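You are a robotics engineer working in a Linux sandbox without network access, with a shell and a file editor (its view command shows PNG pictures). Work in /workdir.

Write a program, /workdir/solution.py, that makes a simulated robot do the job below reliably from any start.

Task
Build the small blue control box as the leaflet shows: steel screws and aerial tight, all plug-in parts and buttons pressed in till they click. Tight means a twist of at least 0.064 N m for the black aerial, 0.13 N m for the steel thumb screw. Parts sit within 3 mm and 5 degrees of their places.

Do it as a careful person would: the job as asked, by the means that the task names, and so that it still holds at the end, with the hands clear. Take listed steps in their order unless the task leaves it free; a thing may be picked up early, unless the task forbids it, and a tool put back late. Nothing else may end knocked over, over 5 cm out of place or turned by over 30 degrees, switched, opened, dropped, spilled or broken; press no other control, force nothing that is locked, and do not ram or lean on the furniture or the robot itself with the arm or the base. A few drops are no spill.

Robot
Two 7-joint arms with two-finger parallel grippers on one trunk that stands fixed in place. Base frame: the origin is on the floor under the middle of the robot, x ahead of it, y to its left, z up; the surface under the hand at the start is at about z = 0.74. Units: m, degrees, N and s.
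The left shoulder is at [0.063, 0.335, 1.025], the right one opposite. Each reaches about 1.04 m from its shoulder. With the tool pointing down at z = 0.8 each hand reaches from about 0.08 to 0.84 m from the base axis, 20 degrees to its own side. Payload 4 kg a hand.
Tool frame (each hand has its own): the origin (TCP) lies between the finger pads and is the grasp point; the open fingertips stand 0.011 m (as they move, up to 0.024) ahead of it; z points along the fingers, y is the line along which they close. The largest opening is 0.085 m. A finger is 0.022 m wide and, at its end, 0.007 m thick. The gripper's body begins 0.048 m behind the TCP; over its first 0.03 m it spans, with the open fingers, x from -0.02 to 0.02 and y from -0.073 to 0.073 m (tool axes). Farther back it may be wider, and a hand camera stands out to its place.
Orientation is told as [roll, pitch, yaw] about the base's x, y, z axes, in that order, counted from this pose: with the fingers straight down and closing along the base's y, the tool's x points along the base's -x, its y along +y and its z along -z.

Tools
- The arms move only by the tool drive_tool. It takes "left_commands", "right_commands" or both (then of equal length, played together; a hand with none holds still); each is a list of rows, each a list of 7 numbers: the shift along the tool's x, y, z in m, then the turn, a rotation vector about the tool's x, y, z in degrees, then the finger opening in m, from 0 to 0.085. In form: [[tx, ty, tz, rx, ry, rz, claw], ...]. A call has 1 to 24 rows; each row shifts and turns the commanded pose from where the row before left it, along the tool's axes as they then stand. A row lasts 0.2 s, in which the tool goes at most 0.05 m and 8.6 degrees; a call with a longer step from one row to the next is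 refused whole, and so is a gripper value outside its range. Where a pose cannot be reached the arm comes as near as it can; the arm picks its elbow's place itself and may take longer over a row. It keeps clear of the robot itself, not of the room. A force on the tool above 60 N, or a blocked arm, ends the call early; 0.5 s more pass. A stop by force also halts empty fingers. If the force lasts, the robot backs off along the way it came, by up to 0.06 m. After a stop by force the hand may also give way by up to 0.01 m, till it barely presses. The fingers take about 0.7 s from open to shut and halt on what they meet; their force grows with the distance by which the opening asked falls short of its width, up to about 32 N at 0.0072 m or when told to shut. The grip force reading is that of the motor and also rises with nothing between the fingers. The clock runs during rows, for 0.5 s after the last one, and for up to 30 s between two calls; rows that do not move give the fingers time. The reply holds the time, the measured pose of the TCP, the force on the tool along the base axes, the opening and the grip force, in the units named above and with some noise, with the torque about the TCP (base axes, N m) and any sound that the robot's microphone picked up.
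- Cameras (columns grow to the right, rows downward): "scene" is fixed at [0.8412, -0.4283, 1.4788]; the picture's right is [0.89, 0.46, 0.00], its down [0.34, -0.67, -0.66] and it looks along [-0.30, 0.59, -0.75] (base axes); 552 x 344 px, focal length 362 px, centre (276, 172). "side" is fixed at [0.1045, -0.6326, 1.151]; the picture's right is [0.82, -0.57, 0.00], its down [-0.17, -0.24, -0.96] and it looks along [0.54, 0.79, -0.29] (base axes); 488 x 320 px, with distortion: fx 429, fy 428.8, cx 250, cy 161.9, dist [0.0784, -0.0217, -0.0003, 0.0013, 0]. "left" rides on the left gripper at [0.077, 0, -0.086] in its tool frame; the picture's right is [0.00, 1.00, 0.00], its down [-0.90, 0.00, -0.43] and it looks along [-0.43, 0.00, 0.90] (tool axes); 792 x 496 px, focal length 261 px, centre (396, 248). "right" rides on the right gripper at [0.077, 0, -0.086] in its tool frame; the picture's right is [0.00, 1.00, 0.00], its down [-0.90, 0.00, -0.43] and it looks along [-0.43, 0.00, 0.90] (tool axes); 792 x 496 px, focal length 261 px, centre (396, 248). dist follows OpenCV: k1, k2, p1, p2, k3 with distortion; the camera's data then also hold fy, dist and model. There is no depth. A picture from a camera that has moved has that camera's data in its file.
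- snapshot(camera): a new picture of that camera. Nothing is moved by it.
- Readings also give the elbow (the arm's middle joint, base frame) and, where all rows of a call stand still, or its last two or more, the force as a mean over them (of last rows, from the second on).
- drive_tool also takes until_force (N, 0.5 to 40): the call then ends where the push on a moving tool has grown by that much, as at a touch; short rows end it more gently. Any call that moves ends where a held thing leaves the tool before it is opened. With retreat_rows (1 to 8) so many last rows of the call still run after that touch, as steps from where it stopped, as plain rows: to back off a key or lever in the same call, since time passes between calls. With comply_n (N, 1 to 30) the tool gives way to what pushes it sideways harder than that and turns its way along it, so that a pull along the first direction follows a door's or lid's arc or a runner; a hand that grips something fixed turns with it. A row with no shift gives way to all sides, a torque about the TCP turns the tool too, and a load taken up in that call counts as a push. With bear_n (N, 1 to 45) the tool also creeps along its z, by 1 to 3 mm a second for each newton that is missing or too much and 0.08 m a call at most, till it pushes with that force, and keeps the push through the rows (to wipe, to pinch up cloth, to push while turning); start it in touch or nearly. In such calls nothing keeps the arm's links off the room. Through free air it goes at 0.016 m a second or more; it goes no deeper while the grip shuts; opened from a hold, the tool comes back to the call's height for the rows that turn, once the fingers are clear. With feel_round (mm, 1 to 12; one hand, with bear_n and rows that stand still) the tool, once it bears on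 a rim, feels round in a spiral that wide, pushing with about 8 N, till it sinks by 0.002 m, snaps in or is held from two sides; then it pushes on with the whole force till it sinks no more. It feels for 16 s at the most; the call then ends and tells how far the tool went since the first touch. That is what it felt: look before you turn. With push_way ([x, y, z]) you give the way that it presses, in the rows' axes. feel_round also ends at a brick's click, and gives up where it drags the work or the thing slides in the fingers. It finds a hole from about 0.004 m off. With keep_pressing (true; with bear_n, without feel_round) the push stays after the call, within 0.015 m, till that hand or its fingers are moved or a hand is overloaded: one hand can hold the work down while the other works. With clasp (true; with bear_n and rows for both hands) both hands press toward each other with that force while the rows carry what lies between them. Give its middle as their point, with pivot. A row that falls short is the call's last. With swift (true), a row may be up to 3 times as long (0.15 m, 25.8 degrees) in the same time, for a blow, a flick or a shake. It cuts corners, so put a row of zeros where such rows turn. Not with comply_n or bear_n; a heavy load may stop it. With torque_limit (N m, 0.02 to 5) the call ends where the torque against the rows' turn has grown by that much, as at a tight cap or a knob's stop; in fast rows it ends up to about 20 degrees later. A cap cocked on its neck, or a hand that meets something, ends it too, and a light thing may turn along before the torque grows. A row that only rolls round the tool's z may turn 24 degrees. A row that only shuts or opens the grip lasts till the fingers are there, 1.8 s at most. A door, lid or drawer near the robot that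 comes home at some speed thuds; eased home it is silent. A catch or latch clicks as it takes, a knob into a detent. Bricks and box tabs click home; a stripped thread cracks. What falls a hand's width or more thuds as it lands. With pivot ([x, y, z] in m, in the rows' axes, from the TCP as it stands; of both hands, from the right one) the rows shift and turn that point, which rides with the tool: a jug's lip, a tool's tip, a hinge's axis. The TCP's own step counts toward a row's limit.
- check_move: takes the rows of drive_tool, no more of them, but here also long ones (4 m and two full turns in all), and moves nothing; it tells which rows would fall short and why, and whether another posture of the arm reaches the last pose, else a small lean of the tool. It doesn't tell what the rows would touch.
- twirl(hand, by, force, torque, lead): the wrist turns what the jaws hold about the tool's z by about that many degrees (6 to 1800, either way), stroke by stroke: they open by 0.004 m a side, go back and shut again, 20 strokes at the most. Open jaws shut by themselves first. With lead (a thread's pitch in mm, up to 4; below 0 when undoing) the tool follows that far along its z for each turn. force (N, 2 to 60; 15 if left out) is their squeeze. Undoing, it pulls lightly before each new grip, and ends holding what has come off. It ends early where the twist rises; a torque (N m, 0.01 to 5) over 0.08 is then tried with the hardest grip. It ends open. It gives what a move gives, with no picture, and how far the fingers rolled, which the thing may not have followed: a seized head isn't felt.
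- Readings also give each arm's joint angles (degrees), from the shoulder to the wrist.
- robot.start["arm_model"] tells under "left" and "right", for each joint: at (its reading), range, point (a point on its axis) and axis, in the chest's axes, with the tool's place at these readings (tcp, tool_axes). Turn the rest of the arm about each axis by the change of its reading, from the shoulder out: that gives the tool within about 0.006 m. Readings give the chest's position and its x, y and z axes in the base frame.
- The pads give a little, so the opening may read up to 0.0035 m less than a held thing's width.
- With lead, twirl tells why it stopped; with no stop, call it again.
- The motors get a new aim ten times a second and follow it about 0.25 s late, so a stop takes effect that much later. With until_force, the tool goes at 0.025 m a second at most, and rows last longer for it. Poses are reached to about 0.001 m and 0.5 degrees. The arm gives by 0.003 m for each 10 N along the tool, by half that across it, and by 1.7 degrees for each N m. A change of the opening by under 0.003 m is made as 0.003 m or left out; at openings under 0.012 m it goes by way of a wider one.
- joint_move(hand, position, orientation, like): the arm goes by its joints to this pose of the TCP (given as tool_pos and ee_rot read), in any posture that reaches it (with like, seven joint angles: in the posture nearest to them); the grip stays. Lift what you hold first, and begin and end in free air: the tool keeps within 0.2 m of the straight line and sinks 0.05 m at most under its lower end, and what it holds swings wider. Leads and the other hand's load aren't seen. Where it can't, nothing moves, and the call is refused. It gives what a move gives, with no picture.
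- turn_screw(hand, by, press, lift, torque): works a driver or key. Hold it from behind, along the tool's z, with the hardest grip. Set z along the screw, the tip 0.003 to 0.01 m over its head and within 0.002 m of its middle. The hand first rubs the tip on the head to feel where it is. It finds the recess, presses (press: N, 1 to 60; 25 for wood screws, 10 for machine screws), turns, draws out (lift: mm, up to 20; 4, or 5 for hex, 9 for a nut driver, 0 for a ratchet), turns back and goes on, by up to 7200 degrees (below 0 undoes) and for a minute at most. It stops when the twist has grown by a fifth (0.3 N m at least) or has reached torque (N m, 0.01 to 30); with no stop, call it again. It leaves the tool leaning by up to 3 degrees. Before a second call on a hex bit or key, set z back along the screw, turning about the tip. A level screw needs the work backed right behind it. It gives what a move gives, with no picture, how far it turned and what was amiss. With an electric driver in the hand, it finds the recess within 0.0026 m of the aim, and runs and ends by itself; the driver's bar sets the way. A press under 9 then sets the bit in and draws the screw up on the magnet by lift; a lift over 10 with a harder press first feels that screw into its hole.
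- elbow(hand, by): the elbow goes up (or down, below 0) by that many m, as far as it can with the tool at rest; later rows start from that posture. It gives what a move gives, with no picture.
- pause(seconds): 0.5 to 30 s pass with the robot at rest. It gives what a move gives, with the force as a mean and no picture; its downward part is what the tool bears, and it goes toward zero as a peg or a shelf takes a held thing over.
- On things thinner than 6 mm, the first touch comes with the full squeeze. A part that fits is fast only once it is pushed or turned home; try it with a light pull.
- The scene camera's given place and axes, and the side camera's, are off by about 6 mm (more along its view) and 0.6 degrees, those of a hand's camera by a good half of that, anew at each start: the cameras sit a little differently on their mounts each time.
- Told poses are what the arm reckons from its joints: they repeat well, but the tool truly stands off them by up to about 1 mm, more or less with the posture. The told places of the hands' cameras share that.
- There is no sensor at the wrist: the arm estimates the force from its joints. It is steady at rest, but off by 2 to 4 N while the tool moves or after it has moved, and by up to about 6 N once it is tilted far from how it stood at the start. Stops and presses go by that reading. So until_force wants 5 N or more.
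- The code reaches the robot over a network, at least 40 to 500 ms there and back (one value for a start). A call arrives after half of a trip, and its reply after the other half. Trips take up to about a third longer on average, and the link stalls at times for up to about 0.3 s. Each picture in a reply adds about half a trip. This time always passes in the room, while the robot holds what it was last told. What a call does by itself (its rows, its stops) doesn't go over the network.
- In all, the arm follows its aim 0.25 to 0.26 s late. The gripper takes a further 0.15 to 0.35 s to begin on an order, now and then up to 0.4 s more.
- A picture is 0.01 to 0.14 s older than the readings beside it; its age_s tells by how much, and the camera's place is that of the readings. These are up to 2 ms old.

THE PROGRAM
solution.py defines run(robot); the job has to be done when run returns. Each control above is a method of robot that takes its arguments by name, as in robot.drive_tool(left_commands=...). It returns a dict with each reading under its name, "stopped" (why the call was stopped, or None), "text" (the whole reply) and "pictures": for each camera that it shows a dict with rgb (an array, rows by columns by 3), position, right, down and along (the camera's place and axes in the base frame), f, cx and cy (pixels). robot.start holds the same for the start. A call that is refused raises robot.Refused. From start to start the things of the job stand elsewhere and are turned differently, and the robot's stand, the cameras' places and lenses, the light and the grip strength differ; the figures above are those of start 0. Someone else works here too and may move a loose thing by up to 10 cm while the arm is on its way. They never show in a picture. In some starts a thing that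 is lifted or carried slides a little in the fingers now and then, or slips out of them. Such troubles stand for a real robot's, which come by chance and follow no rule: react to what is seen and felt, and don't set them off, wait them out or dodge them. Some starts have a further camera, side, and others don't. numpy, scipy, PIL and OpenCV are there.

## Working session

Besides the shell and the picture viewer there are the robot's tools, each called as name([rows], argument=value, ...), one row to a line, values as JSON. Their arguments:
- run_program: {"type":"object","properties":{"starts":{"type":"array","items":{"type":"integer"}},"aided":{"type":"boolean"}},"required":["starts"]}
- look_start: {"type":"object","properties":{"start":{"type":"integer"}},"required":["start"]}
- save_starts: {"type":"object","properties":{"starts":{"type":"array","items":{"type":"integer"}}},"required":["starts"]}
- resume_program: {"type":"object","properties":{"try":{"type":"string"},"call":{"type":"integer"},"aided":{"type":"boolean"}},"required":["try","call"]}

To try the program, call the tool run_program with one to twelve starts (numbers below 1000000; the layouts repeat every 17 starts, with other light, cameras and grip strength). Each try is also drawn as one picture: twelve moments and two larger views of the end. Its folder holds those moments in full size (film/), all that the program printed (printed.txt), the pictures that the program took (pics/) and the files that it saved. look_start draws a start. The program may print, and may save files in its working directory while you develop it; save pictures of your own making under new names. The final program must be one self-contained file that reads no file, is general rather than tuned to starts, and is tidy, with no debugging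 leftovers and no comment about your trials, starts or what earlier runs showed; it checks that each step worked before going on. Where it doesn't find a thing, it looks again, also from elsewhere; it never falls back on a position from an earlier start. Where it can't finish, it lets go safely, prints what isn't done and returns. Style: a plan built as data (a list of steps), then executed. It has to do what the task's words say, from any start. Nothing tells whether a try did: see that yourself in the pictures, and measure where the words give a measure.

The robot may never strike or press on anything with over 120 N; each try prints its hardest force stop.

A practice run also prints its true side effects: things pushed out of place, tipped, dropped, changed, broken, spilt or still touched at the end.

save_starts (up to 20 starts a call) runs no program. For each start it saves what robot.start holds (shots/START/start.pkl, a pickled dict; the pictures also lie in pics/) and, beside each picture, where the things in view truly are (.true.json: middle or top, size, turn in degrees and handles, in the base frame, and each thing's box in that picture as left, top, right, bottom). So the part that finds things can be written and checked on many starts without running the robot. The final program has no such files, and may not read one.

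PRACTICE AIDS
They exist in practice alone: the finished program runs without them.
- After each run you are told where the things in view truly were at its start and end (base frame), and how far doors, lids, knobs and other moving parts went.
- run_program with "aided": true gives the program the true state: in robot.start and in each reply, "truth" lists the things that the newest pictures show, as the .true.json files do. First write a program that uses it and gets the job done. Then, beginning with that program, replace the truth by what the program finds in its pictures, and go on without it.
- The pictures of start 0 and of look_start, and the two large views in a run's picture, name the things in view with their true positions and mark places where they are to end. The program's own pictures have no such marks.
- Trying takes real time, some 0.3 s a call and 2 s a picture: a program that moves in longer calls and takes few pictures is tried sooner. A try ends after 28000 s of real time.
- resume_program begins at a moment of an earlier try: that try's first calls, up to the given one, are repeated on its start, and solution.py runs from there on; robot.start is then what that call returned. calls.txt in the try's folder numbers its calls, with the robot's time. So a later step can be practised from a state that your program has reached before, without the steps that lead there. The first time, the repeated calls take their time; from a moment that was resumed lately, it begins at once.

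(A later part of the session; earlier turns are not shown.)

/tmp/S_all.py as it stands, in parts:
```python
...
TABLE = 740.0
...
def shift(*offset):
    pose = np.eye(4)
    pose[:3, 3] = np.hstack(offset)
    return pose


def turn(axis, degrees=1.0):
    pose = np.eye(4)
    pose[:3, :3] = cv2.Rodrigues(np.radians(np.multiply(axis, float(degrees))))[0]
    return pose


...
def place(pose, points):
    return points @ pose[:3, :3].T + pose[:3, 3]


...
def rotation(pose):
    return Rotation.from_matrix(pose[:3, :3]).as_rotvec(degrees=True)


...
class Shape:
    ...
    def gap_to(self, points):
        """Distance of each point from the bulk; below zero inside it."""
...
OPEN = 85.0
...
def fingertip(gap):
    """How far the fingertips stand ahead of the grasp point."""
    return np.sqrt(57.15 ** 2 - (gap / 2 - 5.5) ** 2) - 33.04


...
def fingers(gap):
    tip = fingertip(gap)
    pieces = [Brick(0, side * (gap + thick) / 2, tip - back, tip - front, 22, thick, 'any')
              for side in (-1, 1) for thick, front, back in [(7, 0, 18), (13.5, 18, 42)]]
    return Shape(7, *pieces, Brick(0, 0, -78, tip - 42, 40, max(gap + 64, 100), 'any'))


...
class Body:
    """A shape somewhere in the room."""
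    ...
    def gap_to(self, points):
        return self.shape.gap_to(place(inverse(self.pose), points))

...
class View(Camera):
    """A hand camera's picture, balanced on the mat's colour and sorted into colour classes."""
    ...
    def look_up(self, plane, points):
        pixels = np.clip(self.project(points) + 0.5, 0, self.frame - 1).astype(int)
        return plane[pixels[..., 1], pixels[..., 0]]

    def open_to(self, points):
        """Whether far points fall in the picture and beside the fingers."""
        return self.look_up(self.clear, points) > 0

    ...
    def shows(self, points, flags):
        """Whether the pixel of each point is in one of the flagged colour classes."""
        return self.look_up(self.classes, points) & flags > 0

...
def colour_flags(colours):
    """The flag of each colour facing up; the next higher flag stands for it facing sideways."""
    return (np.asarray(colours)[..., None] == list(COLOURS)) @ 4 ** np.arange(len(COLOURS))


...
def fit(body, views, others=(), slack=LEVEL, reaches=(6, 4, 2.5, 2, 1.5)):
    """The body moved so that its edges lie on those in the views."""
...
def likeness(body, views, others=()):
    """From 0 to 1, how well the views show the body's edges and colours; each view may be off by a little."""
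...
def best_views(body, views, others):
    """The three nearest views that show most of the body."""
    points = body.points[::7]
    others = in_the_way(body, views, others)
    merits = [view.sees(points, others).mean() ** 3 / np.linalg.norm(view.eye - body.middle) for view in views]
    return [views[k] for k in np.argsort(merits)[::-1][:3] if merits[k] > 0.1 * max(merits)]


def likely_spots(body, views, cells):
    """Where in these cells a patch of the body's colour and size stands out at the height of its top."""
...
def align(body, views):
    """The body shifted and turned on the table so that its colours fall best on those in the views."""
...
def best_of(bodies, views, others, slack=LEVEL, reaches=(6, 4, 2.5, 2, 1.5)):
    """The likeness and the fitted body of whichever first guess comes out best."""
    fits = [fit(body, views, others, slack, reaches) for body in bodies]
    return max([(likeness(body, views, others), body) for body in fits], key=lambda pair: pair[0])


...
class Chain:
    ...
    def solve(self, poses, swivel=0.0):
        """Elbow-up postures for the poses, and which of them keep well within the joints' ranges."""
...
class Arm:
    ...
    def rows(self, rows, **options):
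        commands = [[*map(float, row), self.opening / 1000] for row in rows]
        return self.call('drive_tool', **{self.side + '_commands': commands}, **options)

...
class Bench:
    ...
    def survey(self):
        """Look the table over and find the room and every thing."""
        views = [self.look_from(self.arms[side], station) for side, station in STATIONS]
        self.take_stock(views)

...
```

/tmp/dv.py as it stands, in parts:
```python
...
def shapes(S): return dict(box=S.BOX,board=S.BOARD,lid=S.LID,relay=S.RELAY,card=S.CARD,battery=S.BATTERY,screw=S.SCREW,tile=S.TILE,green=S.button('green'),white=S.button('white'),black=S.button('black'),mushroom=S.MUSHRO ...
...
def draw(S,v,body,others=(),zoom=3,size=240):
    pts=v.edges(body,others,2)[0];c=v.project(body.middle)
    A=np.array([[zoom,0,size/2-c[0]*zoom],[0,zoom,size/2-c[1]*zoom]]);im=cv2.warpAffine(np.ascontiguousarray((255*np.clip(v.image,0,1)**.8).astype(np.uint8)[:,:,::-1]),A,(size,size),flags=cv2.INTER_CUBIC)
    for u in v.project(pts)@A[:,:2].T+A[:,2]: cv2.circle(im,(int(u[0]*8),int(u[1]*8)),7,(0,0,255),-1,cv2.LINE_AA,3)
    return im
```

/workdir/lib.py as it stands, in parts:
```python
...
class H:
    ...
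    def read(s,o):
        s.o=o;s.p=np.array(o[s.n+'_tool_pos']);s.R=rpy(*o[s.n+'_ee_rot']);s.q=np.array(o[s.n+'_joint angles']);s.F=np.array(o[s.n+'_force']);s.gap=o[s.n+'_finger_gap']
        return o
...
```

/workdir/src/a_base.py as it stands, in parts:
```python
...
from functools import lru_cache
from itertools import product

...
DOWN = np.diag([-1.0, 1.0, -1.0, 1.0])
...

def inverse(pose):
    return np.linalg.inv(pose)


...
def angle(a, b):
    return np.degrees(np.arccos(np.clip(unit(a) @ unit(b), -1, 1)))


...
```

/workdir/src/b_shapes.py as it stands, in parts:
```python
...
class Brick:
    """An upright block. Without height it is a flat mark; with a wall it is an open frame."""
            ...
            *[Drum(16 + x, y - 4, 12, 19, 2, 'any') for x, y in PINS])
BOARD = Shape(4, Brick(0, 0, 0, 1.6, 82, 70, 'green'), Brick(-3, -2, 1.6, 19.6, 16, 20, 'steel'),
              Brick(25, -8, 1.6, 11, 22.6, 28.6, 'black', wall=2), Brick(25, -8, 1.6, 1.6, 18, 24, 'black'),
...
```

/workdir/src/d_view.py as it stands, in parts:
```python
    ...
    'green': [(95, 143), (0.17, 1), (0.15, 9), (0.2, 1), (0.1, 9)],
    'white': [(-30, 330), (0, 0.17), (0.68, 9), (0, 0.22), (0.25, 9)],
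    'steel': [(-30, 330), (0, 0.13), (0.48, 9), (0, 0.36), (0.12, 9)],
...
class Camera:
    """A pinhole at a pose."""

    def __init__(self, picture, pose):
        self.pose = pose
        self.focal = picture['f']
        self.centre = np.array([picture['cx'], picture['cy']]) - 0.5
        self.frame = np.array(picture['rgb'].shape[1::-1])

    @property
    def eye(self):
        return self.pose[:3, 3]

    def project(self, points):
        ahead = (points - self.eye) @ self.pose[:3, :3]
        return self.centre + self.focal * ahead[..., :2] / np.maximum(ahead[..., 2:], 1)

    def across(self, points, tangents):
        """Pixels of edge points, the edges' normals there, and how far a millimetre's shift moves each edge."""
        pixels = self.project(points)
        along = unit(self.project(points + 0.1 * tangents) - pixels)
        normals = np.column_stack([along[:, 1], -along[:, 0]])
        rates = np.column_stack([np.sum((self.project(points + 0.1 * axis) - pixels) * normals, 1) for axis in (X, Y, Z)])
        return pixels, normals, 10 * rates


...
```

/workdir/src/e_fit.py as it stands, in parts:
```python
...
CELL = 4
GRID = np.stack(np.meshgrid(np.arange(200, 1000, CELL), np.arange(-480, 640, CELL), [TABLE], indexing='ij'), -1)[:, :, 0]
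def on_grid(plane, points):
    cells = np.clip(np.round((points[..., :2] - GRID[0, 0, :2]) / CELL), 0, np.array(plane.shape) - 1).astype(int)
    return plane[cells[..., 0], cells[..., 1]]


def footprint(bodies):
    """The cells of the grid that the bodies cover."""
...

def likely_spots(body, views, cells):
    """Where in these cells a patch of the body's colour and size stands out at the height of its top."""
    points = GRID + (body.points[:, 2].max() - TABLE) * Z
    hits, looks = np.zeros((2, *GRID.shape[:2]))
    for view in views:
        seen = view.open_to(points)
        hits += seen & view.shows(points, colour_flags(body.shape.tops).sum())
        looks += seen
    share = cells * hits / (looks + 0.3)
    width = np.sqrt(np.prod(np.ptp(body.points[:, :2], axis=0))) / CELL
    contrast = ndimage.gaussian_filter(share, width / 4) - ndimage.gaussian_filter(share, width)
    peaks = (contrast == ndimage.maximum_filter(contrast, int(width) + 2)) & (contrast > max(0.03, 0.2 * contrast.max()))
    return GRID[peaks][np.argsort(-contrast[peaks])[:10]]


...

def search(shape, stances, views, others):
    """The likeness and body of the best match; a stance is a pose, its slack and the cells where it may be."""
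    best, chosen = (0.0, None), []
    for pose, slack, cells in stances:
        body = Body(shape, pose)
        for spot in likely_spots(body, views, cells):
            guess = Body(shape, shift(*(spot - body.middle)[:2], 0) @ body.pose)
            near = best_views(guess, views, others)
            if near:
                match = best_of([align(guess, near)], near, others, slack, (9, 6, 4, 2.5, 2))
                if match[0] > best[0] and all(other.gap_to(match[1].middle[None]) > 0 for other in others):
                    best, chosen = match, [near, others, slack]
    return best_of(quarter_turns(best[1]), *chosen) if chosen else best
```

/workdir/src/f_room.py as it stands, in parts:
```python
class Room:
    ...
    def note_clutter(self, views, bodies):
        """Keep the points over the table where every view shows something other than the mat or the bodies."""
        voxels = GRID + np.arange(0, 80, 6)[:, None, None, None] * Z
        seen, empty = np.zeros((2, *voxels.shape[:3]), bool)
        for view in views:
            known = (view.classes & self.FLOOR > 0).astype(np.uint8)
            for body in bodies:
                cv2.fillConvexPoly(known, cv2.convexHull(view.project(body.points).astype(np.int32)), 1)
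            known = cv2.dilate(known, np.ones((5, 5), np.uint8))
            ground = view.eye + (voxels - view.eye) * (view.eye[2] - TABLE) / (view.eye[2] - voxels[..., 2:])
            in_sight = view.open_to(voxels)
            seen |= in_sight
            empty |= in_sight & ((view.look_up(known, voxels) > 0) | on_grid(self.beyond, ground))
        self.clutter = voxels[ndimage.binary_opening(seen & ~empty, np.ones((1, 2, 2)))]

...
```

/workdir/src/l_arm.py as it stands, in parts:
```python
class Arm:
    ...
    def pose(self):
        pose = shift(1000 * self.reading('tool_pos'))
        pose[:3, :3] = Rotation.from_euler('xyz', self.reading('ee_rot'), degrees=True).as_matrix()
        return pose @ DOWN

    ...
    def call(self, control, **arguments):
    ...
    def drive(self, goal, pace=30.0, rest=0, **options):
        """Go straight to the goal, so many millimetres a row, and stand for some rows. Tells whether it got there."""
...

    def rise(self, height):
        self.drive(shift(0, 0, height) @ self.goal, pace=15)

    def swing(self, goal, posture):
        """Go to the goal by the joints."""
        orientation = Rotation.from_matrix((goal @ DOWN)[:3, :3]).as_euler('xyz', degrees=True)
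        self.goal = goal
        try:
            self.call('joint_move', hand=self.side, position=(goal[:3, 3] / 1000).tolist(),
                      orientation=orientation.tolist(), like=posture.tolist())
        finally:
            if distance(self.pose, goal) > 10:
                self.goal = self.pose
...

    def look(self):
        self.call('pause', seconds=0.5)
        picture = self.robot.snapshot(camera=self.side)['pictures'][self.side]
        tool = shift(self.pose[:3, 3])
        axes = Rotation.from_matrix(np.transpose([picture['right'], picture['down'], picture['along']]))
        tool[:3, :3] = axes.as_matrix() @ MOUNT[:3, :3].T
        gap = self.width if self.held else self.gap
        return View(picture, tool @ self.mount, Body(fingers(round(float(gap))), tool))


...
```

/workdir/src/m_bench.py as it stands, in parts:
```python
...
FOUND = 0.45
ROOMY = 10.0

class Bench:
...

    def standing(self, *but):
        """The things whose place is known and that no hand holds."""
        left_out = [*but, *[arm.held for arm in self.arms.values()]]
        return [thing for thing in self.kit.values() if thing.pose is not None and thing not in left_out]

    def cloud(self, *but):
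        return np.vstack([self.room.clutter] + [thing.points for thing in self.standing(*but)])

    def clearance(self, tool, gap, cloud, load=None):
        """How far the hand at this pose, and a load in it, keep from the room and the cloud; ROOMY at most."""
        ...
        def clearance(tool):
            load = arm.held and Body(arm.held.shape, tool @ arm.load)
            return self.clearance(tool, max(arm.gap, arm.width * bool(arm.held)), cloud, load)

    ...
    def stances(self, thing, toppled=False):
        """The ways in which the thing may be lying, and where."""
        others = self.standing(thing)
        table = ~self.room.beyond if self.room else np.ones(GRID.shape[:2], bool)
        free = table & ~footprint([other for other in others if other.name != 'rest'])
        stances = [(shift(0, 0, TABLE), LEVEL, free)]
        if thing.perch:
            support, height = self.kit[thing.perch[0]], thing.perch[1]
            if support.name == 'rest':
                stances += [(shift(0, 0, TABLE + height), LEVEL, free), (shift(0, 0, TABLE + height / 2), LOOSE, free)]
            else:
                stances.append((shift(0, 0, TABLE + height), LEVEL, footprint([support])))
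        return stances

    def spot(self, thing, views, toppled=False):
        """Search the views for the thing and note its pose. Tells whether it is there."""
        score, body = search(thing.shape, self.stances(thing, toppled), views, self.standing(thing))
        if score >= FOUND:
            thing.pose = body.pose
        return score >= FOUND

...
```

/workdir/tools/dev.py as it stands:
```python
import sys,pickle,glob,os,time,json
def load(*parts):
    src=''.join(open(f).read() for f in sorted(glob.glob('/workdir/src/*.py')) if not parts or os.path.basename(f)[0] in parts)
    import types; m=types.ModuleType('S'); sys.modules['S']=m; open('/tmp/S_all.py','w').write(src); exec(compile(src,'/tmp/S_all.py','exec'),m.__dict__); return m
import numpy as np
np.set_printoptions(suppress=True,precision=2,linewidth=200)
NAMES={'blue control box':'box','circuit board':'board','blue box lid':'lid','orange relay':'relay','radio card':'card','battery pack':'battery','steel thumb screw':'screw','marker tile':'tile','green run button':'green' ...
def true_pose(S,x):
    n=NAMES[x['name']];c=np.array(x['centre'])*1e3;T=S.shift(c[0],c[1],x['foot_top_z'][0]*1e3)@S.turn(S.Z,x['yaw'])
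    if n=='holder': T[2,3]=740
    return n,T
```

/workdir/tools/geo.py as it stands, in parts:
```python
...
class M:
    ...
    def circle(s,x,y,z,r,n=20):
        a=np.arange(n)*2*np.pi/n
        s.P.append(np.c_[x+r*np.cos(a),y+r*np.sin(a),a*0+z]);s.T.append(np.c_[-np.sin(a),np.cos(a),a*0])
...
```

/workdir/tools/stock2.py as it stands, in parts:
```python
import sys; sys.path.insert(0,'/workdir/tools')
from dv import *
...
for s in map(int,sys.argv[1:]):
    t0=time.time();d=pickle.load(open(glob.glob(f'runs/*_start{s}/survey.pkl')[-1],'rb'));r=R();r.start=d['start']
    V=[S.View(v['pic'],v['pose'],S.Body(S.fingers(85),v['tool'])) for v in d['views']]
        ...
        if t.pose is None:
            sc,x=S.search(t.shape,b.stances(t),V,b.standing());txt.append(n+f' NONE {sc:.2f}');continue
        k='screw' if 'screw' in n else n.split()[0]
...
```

```bash
cd /workdir && sed -i "s#glob.glob(f'runs/\*_start{s}/survey.pkl')\[-1\]#sorted(glob.glob(f'runs/*_start{s}/survey.pkl'))[-1]#" tools/stock2.py && cat > tools/miss.py <<'E'
import sys; sys.path.insert(0,'/workdir/tools')
from dv import *
S=load('a','b','c','d','e','f','g','k','l','m')
SH=shapes(S);rows=[]
for a in sys.argv[1:]:
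    s,n=a.split(':');d=pickle.load(open(sorted(glob.glob(f'runs/*_start{s}/survey.pkl'))[-1],'rb'))
    V=[S.View(v['pic'],v['pose'],S.Body(S.fingers(85),v['tool'])) for v in d['views']]
    B=[true_pose(S,x)+(x,) for x in d['truth'] if x['name'] in NAMES]
    bodies=[S.Body(SH[m],T) for m,T,x in B]
    for (m,T,x),b in zip(B,bodies):
        if m!=n: continue
        oth=[o for o in bodies if o is not b];near=S.best_views(b,V,oth)
        f=S.fit(b,near,oth,S.LOOSE if n=='board' else S.LEVEL)
        print(a,T[:3,3].round(),x.get('tilt'),[V.index(v) for v in near],f'{S.likeness(b,near,oth):.2f} {S.likeness(f,near,oth):.2f}',[round(S.likeness(f,[v],oth),2) for v in near],(f.middle-b.middle).round(1),S.rotation(f.pose).round())
        r=[draw(S,v,f,oth,zoom=3 if f.shape.size<30 else 1.5,size=200) for v in near];r+=[r[0]*0]*(3-len(r));rows.append(np.hstack(r))
if len(rows)%2: rows.append(rows[0]*0)
cv2.imwrite('view/miss.png',np.vstack([np.hstack(rows[i:i+2]) for i in range(0,len(rows),2)]))
E
python3 tools/miss.py 17:board 28:rest 32:screw 19:screw 29:screw; python3 tools/stock2.py 21
```

```text
17:board [435. 255. 740.] 0 [0, 7, 1] 0.47 0.45 [np.float64(0.44), np.float64(0.62), np.float64(0.26)] [-0.3  1.2  2.4] [  0.   0. 138.]
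28:rest [547. 230. 740.] 0 [2, 11, 7] 0.36 0.26 [np.float64(0.06), np.float64(0.15), np.float64(0.16)] [-0.6  0.8  0. ] [  0.   0. -80.]
32:screw [766. 424. 740.] 0 [3, 2, 4] 0.62 0.63 [np.float64(0.67), np.float64(0.66), np.float64(0.47)] [-0.8 -0.3  0. ] [  -0.   -0. -125.]
32:screw [632. 383. 740.] 0 [2, 1, 5] 0.75 0.76 [np.float64(0.75), np.float64(0.71), np.float64(0.68)] [ 0.1 -0.6  0. ] [ 0.  0. 46.]
19:screw [582. 471. 740.] 0 [1, 2, 6] 0.65 0.66 [np.float64(0.7), np.float64(0.68), np.float64(0.52)] [-0.5 -1.4  0. ] [  -0.   -0. -127.]
19:screw [554. 388. 740.] 0 [1, 2, 6] 0.74 0.78 [np.float64(0.77), np.float64(0.73), np.float64(0.72)] [-0.4 -1.4  0. ] [  0.   0. -83.]
29:screw [745. 481. 740.] 0 [3, 2, 4] 0.68 0.68 [np.float64(0.62), np.float64(0.62), np.float64(0.69)] [-0.6  0.9  0. ] [ 0.  0. 65.]
29:screw [633. 428. 740.] 0 [2, 1, 5] 0.76 0.76 [np.float64(0.72), np.float64(0.73), np.float64(0.7)] [-0.2  0.2  0. ] [  0.   0. 149.]
21 black button 0.53 2,0 xfirst 0.36[ 592. -387.  752.] xblack 0.33 xwhite 0.31 wall 541.0 med 0.8 18s
```

View /workdir/view/miss.png

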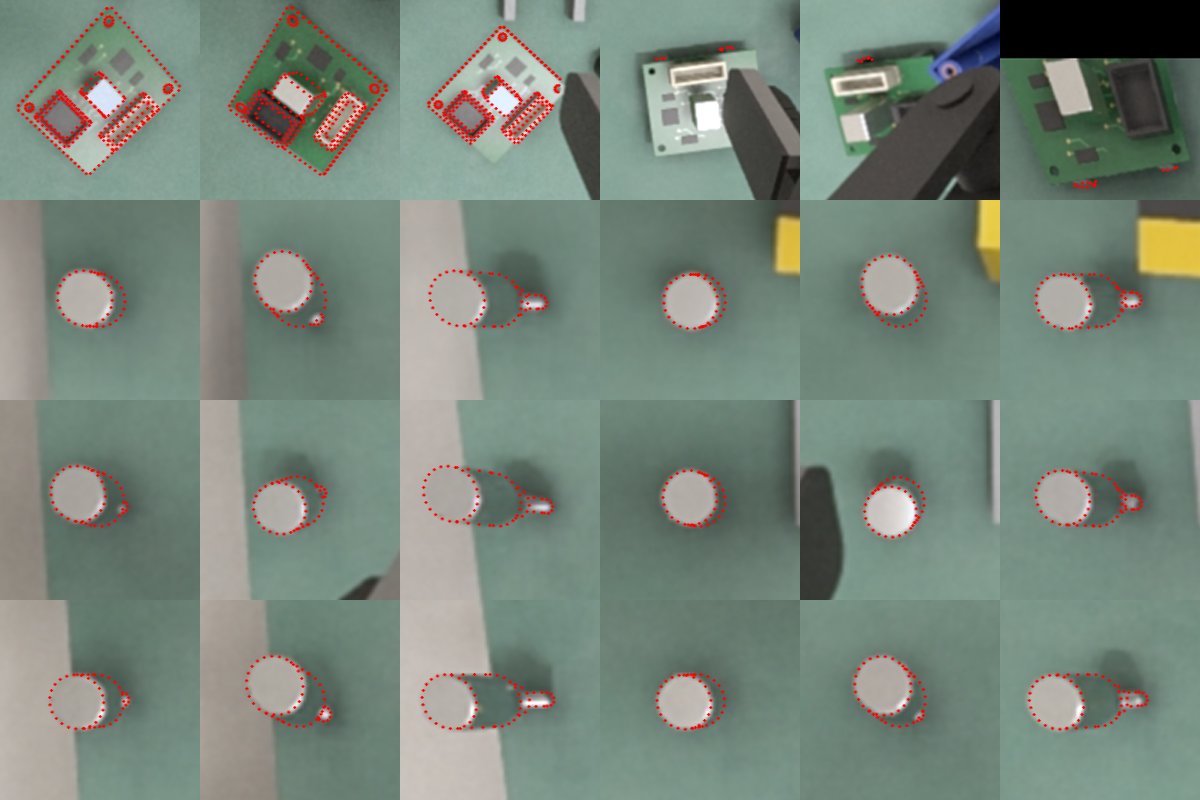

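```bash
cd /workdir && cat > /tmp/c.py <<'E'
import sys; sys.path.insert(0,'/workdir/tools')
from dv import *
S=load('a','b','c','d','e','f','g','k','l','m')
ims=[]
for s,xy in((32,(766,424)),(19,(582,471)),(29,(745,481))):
    d=pickle.load(open(sorted(glob.glob(f'runs/*_start{s}/survey.pkl'))[-1],'rb'))
    V=[S.View(v['pic'],v['pose'],S.Body(S.fingers(85),v['tool'])) for v in d['views']]
    rd,poses=pickle.load(open(f'data/bench{s}.pkl','rb'))
    body=S.Body(S.SCREW,S.shift(0,0,740));cells=~rd['beyond']
    print(s,S.likely_spots(body,V,cells)[:,:2].tolist())
    points=S.GRID+25*S.Z;hits=looks=0
    for v in V:
        seen=v.open_to(points);hits=hits+(seen&v.shows(points,S.colour_flags(['steel']).sum()));looks=looks+seen*1
    sh=hits/(looks+.3);im=np.dstack([sh*255,sh*255,cells*100+sh*155]).astype(np.uint8)
    cv2.circle(im,((xy[1]+480)//4,(xy[0]-200)//4),7,(0,255,0),1);ims.append(cv2.resize(im[::-1,::-1][:,:140],None,fx=2.5,fy=2.5,interpolation=0))
cv2.imwrite('view/c.png',np.hstack(ims))
d=pickle.load(open('runs/021_start17/survey.pkl','rb'))
for k in(0,7,1):
    v=d['views'][k];v=S.View(v['pic'],v['pose'],S.Body(S.fingers(85),v['tool']))
    T=S.shift(435,255,740)@S.turn(S.Z,138);p=S.place(T,np.array([[-30,-20,1.6],[30,25,1.6],[-30,25,1.6],[10,-30,1.6],[25,-8,1.6],[-3,-2,19.6],[60,0,0]]))
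    print(cv2.cvtColor(v.look_up(v.image,p)[None],cv2.COLOR_RGB2HSV)[0].round(2).tolist())
E
python3 /tmp/c.py
```

```text
32 [[632.0, 384.0], [448.0, -140.0], [712.0, -88.0], [456.0, 216.0], [844.0, 344.0], [568.0, -372.0], [540.0, -432.0], [844.0, -28.0], [844.0, 148.0], [844.0, 172.0]]
19 [[552.0, 388.0], [508.0, 160.0], [832.0, 340.0], [784.0, 216.0], [836.0, 104.0], [580.0, -320.0], [684.0, -40.0], [840.0, -260.0], [836.0, -32.0], [256.0, 396.0]]
29 [[632.0, 428.0], [716.0, -160.0], [544.0, 348.0], [848.0, 384.0], [700.0, -28.0], [844.0, 144.0], [568.0, -320.0], [840.0, -260.0], [256.0, 396.0], [840.0, 16.0]]
[[133.64999389648438, 0.3199999928474426, 0.5099999904632568], [142.64999389648438, 0.10000000149011612, 0.7400000095367432], [135.83999633789062, 0.1599999964237213, 0.6299999952316284], [131.14999389648438, 0.25999999046325684, 0.5099999904632568], [290.3999938964844, 0.0, 0.4099999964237213], [217.05999755859375, 0.1599999964237213, 0.949999988079071], [154.60000610351562, 0.20000000298023224, 0.5400000214576721]]
[[127.44000244140625, 0.41999998688697815, 0.3499999940395355], [132.97000122070312, 0.4699999988079071, 0.44999998807907104], [132.2100067138672, 0.4300000071525574, 0.38999998569488525], [131.89999389648438, 0.4699999988079071, 0.3700000047683716], [49.119998931884766, 0.09000000357627869, 0.18000000715255737], [44.130001068115234, 0.07000000029802322, 0.75], [152.8800048828125, 0.1899999976158142, 0.5400000214576721]]
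[[141.6300048828125, 0.12999999523162842, 0.7300000190734863], [138.50999450683594, 0.15000000596046448, 0.7099999785423279], [151.10000610351562, 0.09000000357627869, 0.8199999928474426], [139.9499969482422, 0.11999999731779099, 0.7300000190734863], [343.6099853515625, 0.019999999552965164, 0.4699999988079071], [217.9199981689453, 0.18000000715255737, 1.059999942779541], [155.32000732421875, 0.1899999976158142, 0.6000000238418579]]
```

View /workdir/view/c.png

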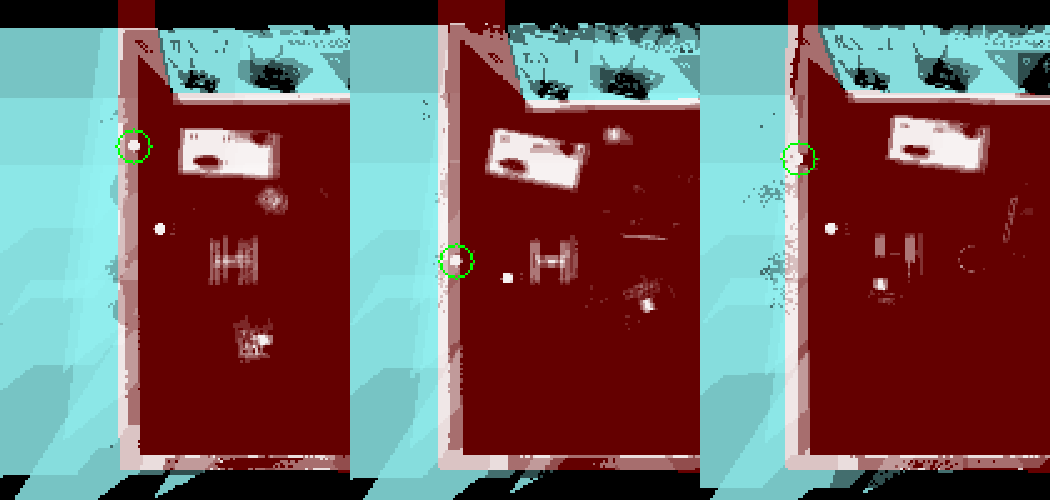

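```bash
cd /workdir && python3 - <<'E'
import re
def sub(f,a,b,n=1):
    s=open(f).read(); assert a in s,(f,a); open(f,'w').write(s.replace(a,b))
sub('src/d_view.py',"""    'white': [""","""    'varnish': [(95, 147), (0.08, 1), (0.15, 9), (0.2, 1), (0.1, 9)],
    'white': [""")
sub('src/b_shapes.py',"Brick(0, 0, 0, 1.6, 82, 70, 'green')","Brick(0, 0, 0, 1.6, 82, 70, 'varnish')")
sub('src/d_view.py',"""    def across(self, points, tangents):""","""    def ground(self, points):
        \"\"\"The spots of the table that lie behind the points.\"\"\"
        return self.eye + (points - self.eye) * (self.eye[2] - TABLE) / (self.eye[2] - points[..., 2:])

    def across(self, points, tangents):""")
sub('src/f_room.py',"""            ground = view.eye + (voxels - view.eye) * (view.eye[2] - TABLE) / (view.eye[2] - voxels[..., 2:])
""","")
sub('src/f_room.py',"on_grid(self.beyond, ground))","on_grid(self.beyond, view.ground(voxels)))")
sub('src/e_fit.py',"def likely_spots(body, views, cells):","def likely_spots(body, views, cells, table):")
sub('src/e_fit.py',"""        seen = view.open_to(points)
        hits += seen & view.shows(points, colour_flags(body.shape.tops).sum())
        looks += seen
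""","""        weights = view.open_to(points) * np.where(on_grid(table, view.ground(points)), 1, 0.05)
        hits += weights * view.shows(points, colour_flags(body.shape.tops).sum())
        looks += weights
""")
sub('src/e_fit.py',"share = cells * hits / (looks + 0.3)","share = cells * (hits / (looks + 0.3)) ** 2")
sub('src/e_fit.py',"max(0.03, 0.2 * contrast.max())","max(0.01, 0.1 * contrast.max())")
sub('src/e_fit.py',"def search(shape, stances, views, others):","def search(shape, stances, views, others, table):")
sub('src/e_fit.py',"likely_spots(body, views, cells):\n            guess","likely_spots(body, views, cells, table):\n            guess")
sub('src/m_bench.py',"""        table = ~self.room.beyond if self.room else np.ones(GRID.shape[:2], bool)
        free = table &""","""        free = self.table &""")
sub('src/m_bench.py',"""    def standing(self""","""    @property
    def table(self):
        return ~self.room.beyond if self.room else np.ones(GRID.shape[:2], bool)

    def standing(self""")
sub('src/m_bench.py',"views, self.standing(thing))","views, self.standing(thing), self.table)")
sub('tools/stock2.py',"V,b.standing())","V,b.standing(),b.table)")
E
(python3 tools/stock2.py 17 26 27 28 29 & python3 tools/stock2.py 31 32 33 19 21; wait)
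```

```text
17 xfirst 0.37[ 492. -487.  752.] xblack 0.36 xwhite 0.32 wall 445.0 med 1.3 17s
31 xblack 0.36[ 782. -265.  748.] xboard 0.36[518. 509. 743.] wall 541.0 med 0.6 20s
26 xfirst 0.41[795. 191. 752.] xblack 0.36[ 732. -367.  748.] xwhite 0.33 wall 441.0 med 0.9 14s
32 xfirst 0.30 xblack 0.37[ 549. -435.  748.] xwhite 0.32 wall 493.0 med 0.7 16s
27 xfirst 0.32 xblack 0.38[ 732. -366.  748.] xboard 0.35 wall 441.0 med 0.5 16s
33 xfirst 0.34 xblack 0.39[ 732. -366.  748.] wall 441.0 med 0.6 16s
28 rest NONE 0.13 battery 0.56 1,0 xfirst 0.38[807. 230. 752.] xblack 0.36[ 732. -365.  748.] wall 441.0 med 0.4 18s
19 xfirst 0.41[ 543. -392.  752.] xblack 0.36[ 549. -386.  748.] xwhite 0.37[850.  98. 748.] wall 541.0 med 0.8 20s
29 second screw NONE 0.37 xfirst 0.37[ 568. -328.  752.] xblack 0.36[ 783. -268.  748.] wall 545.0 med 0.6 16s
21 black button 0.53 2,0 xfirst 0.36[ 592. -387.  752.] xblack 0.33 wall 541.0 med 0.8 20s
```

```bash
cd /workdir && cat > /tmp/c.py <<'E'
import sys; sys.path.insert(0,'/workdir/tools')
from dv import *
S=load('a','b','c','d','e','f','g','k','l','m')
s=29
d=pickle.load(open(sorted(glob.glob(f'runs/*_start{s}/survey.pkl'))[-1],'rb'))
V=[S.View(v['pic'],v['pose'],S.Body(S.fingers(85),v['tool'])) for v in d['views']]
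rd,poses=pickle.load(open(f'data/bench{s}.pkl','rb'))
body=S.Body(S.SCREW,S.shift(0,0,740));cells=~rd['beyond']
for p in S.likely_spots(body,V,cells,cells):
    g=S.Body(S.SCREW,S.shift(p));near=S.best_views(g,V,[]);a=S.align(g,near);sc,b=S.best_of([a],near,[],S.LEVEL,(9,6,4,2.5,2));sc2,b2=S.best_of([g],near,[],S.LEVEL,(9,6,4,2.5,2))
    print(p,a.middle,round(sc,2),b.middle,round(sc2,2),b2.middle)
E
python3 /tmp/c.py
```

```text
[632. 428. 740.] [632.  428.  752.5] 0.76 [632.79 428.32 752.5 ] 0.76 [632.79 428.32 752.5 ]
[ 716. -160.  740.] [ 716.   -165.95  752.5 ] 0.38 [ 718.28 -164.21  752.5 ] 0.38 [ 718.3  -164.19  752.5 ]
[544. 348. 740.] [541.92 347.11 752.5 ] 0.43 [543.22 347.79 752.5 ] 0.44 [543.2  347.81 752.5 ]
[744. 484. 740.] [732.4  492.03 752.5 ] 0.13 [730.34 491.78 752.5 ] 0.69 [744.35 481.84 752.5 ]
[700. -28. 740.] [701.19 -33.95 752.5 ] 0.39 [696.91 -33.36 752.5 ] 0.38 [698.33 -31.73 752.5 ]
[ 572. -316.  740.] [ 567.84 -319.27  752.5 ] 0.22 [ 564.18 -320.68  752.5 ] 0.23 [ 570.24 -322.19  752.5 ]
[752. 324. 740.] [752.89 324.   752.5 ] 0.25 [752.24 319.07 752.5 ] 0.25 [752.26 319.07 752.5 ]
[876. -16. 740.] [864.4  -4.4 752.5] 0.18 [862.27   1.36 752.5 ] 0.17 [873.36 -12.02 752.5 ]
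[736. 204. 740.] [738.08 204.   752.5 ] 0.22 [737.47 200.11 752.5 ] 0.22 [737.43 200.34 752.5 ]
[ 544. -416.  740.] [ 544.89 -415.7   752.5 ] 0.24 [ 545.13 -416.18  752.5 ] 0.27 [ 544.53 -416.91  752.5 ]
```

```bash
cd /workdir && python3 - <<'E'
def sub(f,a,b,n=1):
    s=open(f).read(); assert a in s,(f,a); open(f,'w').write(s.replace(a,b))
sub('src/e_fit.py',"match = best_of([align(guess, near)], near,","match = best_of([align(guess, near)] + [guess] * shape.round, near,")
sub('src/l_arm.py','''    def rise(self, height):
        self.drive(shift(0, 0, height) @ self.goal, pace=15)
''','''    def rise(self, height):
        self.drive(raised(self.goal, height), pace=15)

    def lower(self, goal, pace, force):
        """Go down to the goal or to a touch that is felt twice. Tells the height that is left."""
        left = np.inf
        while not self.drive(goal, pace, until_force=force):
            before, left = left, self.pose[2, 3] - goal[2, 3]
            if before - left < 1.5:
                return left
        return 0.0
''')
sub('src/l_arm.py','''    def look(self):
        self.call('pause', seconds=0.5)
''','''    def look(self):
        """A view from the hand's camera, placed by the pose that the arm was sent to."""
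        self.call('pause', seconds=0.5)
''')
sub('src/a_base.py','''def inverse(pose):''','''def raised(pose, height):
    return shift(0, 0, height) @ pose


def inverse(pose):''')
sub('src/l_arm.py','''        """A view from the hand's camera, placed by the pose that the arm was sent to."""
''','')
sub('src/m_bench.py',"ROOMY = 10.0","ROOMY = 18.0")
E
cat > src/n_plan.py <<'E'


# ---------------------------------------------------------------- choosing grips and places

HOVER = 60.0
SPARE = 10.0
LEANS = [(0,), (-15, 15), (-30, 30), (-50, -40, 40, 50)]


@dataclass
class Move:
    """An arm holds a thing with its tool at the grasp, a pose in the thing's frame, and takes it to the target."""
    arm: Arm
    thing: Thing
    grip: Grip
    grasp: np.ndarray
    cost: float = 0.0
    target: np.ndarray = None

    @property
    def opening(self):
        return self.grip.width + SPARE

    @property
    def hover(self):
        tips = place(self.thing.pose @ self.grasp, fingertip(self.grip.width) * Z)
        return max(HOVER, self.thing.points[:, 2].max() - tips[2] + 20)


def grasps(thing, leans):
    """Grips, grasps and their costs. A leaning hand takes hold nearer to a corner or to the ends of its pads."""
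    for (rank, grip), lean in product(enumerate(thing.grips), leans):
        for yaw, (slide, short) in product(grip.yaws, product((-6, 0, 6), (0, 2, 4)) if lean else [(0, 0)]):
            pads = shift(slide, 0, grip.depth - short - fingertip(grip.width))
            grasp = shift(grip.centre) @ turn(Z, yaw) @ DOWN @ turn(Y, lean) @ pads
            yield grip, grasp, 3 * rank + short + abs(slide) / 6


class Planner:
    """Finds the ways to take hold of a thing and to put it somewhere."""

    def __init__(self, bench, thing):
        self.bench, self.thing = bench, thing
        self.cloud = bench.cloud(thing)
        self.known = {}

    def room_for(self, tool, gap):
        """The hand's clearance on its way down to this pose."""
        key = tool.round(3).tobytes(), gap
        if key not in self.known:
            least = ROOMY
            for height, opening in [(0, gap), (15, gap), (35, gap), (HOVER, OPEN)]:
                if least > 0:
                    least = min(least, self.bench.clearance(raised(tool, height), opening, self.cloud))
            self.known[key] = least
        return self.known[key]

    def rate(self, arm, tools, gaps, least, wrist):
        """The cost of working at each tool pose, infinite where it cannot be done, and the wrist's angle there."""
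        postures, reached = arm.chain.solve([raised(tool, height) for height in (0, HOVER + 20) for tool in tools])
        costs = np.full(len(tools), np.inf)
        for k in np.flatnonzero(reached.reshape(2, -1).all(0)):
            room = self.room_for(tools[k], gaps[k])
            if room >= least:
                strain = np.abs(postures[k, 6] - wrist) / 90 + np.abs(postures[k, 6]) / 180 + 30 / postures[k, 3]
                costs[k] = 12 / room + strain + 20 * abs(tools[k][2, 1] - self.thing.pose[2, 2] * 0)
        return costs, postures[:len(tools), 6]

    def picks(self, source, leans, least=2.0):
        """The moves that take hold of the thing at the source pose, cheapest first, with the wrist's angle."""
        own = Body(self.thing.shape, np.eye(4)).points
        options = [(grip, grasp, cost) for grip, grasp, cost in grasps(self.thing, leans)
                   if leans == (0,) or Body(fingers(round(grip.width + SPARE)), grasp).gap_to(own).min() > 1]
        moves = []
        for arm in self.bench.arms.values() if options else ():
            costs, wrists = self.rate(arm, [source @ grasp for _, grasp, _ in options],
                                      [grip.width + SPARE for grip, _, _ in options], least, 0)
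            moves += [(Move(arm, self.thing, grip, grasp, cost + extra), wrist)
                      for (grip, grasp, cost), extra, wrist in zip(options, costs, wrists) if extra < np.inf]
        return sorted(moves, key=lambda pair: pair[0].cost)

    def best(self, picks, targets, least):
        """The cheapest of the first few ways from one of the picks to one of the targets, or None."""
        moves = []
        for move, wrist in picks:
            costs, _ = self.rate(move.arm, [target @ move.grasp for target in targets], [move.opening] * len(targets),
                                 least, wrist)
            if costs.min() < np.inf:
                moves.append(replace(move, cost=move.cost + costs.min(), target=targets[costs.argmin()]))
            if len(moves) == 6:
                break
        return min(moves, key=lambda move: move.cost, default=None)

    def to_seat(self, source, tiers=LEANS):
        """The move from the source pose straight to the thing's seat, or None."""
        seat = self.bench.seat_of(self.thing)
        targets = [seat @ turn(Z, yaw) for yaw in self.thing.seat.yaws]
        return next(filter(None, (self.best(self.picks(source, leans), targets, 0.8) for leans in tiers)), None)

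    def free_poses(self, near):
        """Groups of upright poses on the bare table, a group for each spot, the nearest spot first."""
        taken = footprint(self.bench.standing(self.thing)) | ~self.bench.table
        cells = np.round((self.bench.room.clutter - GRID[0, 0]) / CELL).astype(int)
        taken[cells[:, 0], cells[:, 1]] = True
        elbow_room = CELL * ndimage.distance_transform_edt(np.pad(~taken, 1))[1:-1, 1:-1]
        spots = GRID[::5, ::5].reshape(-1, 3)
        outline = self.thing.shape.edge_points
        for spot in spots[np.argsort(np.linalg.norm(spots[:, :2] - near, axis=1))]:
            poses = [shift(spot) @ turn(Z, yaw) for yaw in range(0, 360, 30)] if on_grid(elbow_room, spot) > 25 else []
            poses = [pose for pose in poses if on_grid(elbow_room, place(pose, outline)).min() > 20]
            if poses:
                yield poses

    def to_table(self, near, suits):
        """A move that stands the thing on a free spot that suits, or None."""
        for leans in LEANS:
            picks = self.picks(self.thing.pose, leans)[:40]
            groups = filter(None, ([pose for pose in poses if suits(pose)] for poses in self.free_poses(near)))
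            for targets in islice(groups, 6 * bool(picks)):
                move = self.best(picks, targets, 3)
                if move:
                    return move
        return None
E
sed -i 's/from itertools import product/from itertools import islice, product/' src/a_base.py
sed -i 's/ + 20 \* abs(tools\[k\]\[2, 1\] - self.thing.pose\[2, 2\] \* 0)/ + 20 * abs(tools[k][2, 1])/' src/n_plan.py
python3 - <<'E'
import json,glob
for s in range(17):
    t=json.load(open(sorted(glob.glob(f'/workdir/shots/{s}/pics/*scene.true.json'))[0]));t=t['things'] if isinstance(t,dict) else t
    print(s,' '.join(f"{x['name'].split()[-1][:4]}({x['centre'][0]*1e3:.0f},{x['centre'][1]*1e3:.0f}"+(f",{x['yaw']:.0f})" if 'box' in x['name'] else ')') for x in t if any(k in x['name'] for k in('box','screw','aerial','circuit','battery'))))
E
```

```text
0 box(600,59,-88) boar(435,255) lid(622,-136,-91) pack(455,112) scre(522,330) scre(633,369) aeri(729,199)
1 box(605,60,-90) boar(529,217) lid(426,27,-8) pack(793,343) scre(733,-5) scre(756,187) aeri(696,192)
2 box(674,165,-94) boar(513,162) lid(711,-26,-80) pack(794,165) scre(582,471) scre(554,388) aeri(759,290)
3 box(684,20,176) boar(406,214) lid(495,-195,-6) pack(468,318) scre(739,368) scre(477,108) aeri(647,190)
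4 box(738,147,89) boar(521,254) lid(775,-75,-73) pack(657,442) scre(569,117) scre(742,262) aeri(798,324)
5 box(675,20,-81) boar(452,-43) lid(645,-189,-69) pack(571,151) scre(647,293) scre(477,232) aeri(791,185)
6 box(402,55,-92) boar(465,357) lid(598,-229,1) pack(591,65) scre(512,155) scre(462,257) aeri(710,208)
7 box(697,54,120) boar(422,11) lid(639,-181,-68) pack(424,209) scre(581,-40) scre(434,146) aeri(747,191)
8 box(661,59,91) boar(484,293) lid(692,-139,-93) pack(381,248) scre(510,153) scre(541,45) aeri(715,216)
9 box(567,75,-174) boar(729,8) lid(675,-161,-101) pack(607,341) scre(683,96) scre(642,191) aeri(739,163)
10 box(579,74,-177) boar(408,246) lid(614,-228,-159) pack(712,95) scre(554,219) scre(676,380) aeri(702,198)
11 box(571,70,40) boar(547,230) lid(660,-162,-74) pack(866,296) scre(581,347) scre(703,79) aeri(748,186)
12 box(636,88,168) boar(546,349) lid(711,-64,173) pack(692,351) scre(745,480) scre(633,427) aeri(788,205)
13 box(635,56,172) boar(591,283) lid(643,-121,-45) pack(504,88) scre(757,321) scre(786,263) aeri(722,200)
14 box(643,198,176) boar(369,211) lid(720,-118,98) pack(493,132) scre(806,303) scre(589,448) aeri(708,319)
15 box(711,100,-4) boar(457,223) lid(745,-87,-107) pack(667,341) scre(766,424) scre(632,383) aeri(777,223)
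16 box(604,70,-86) boar(469,81) lid(685,-210,-85) pack(565,288) scre(788,308) scre(669,-53) aeri(737,213)
```

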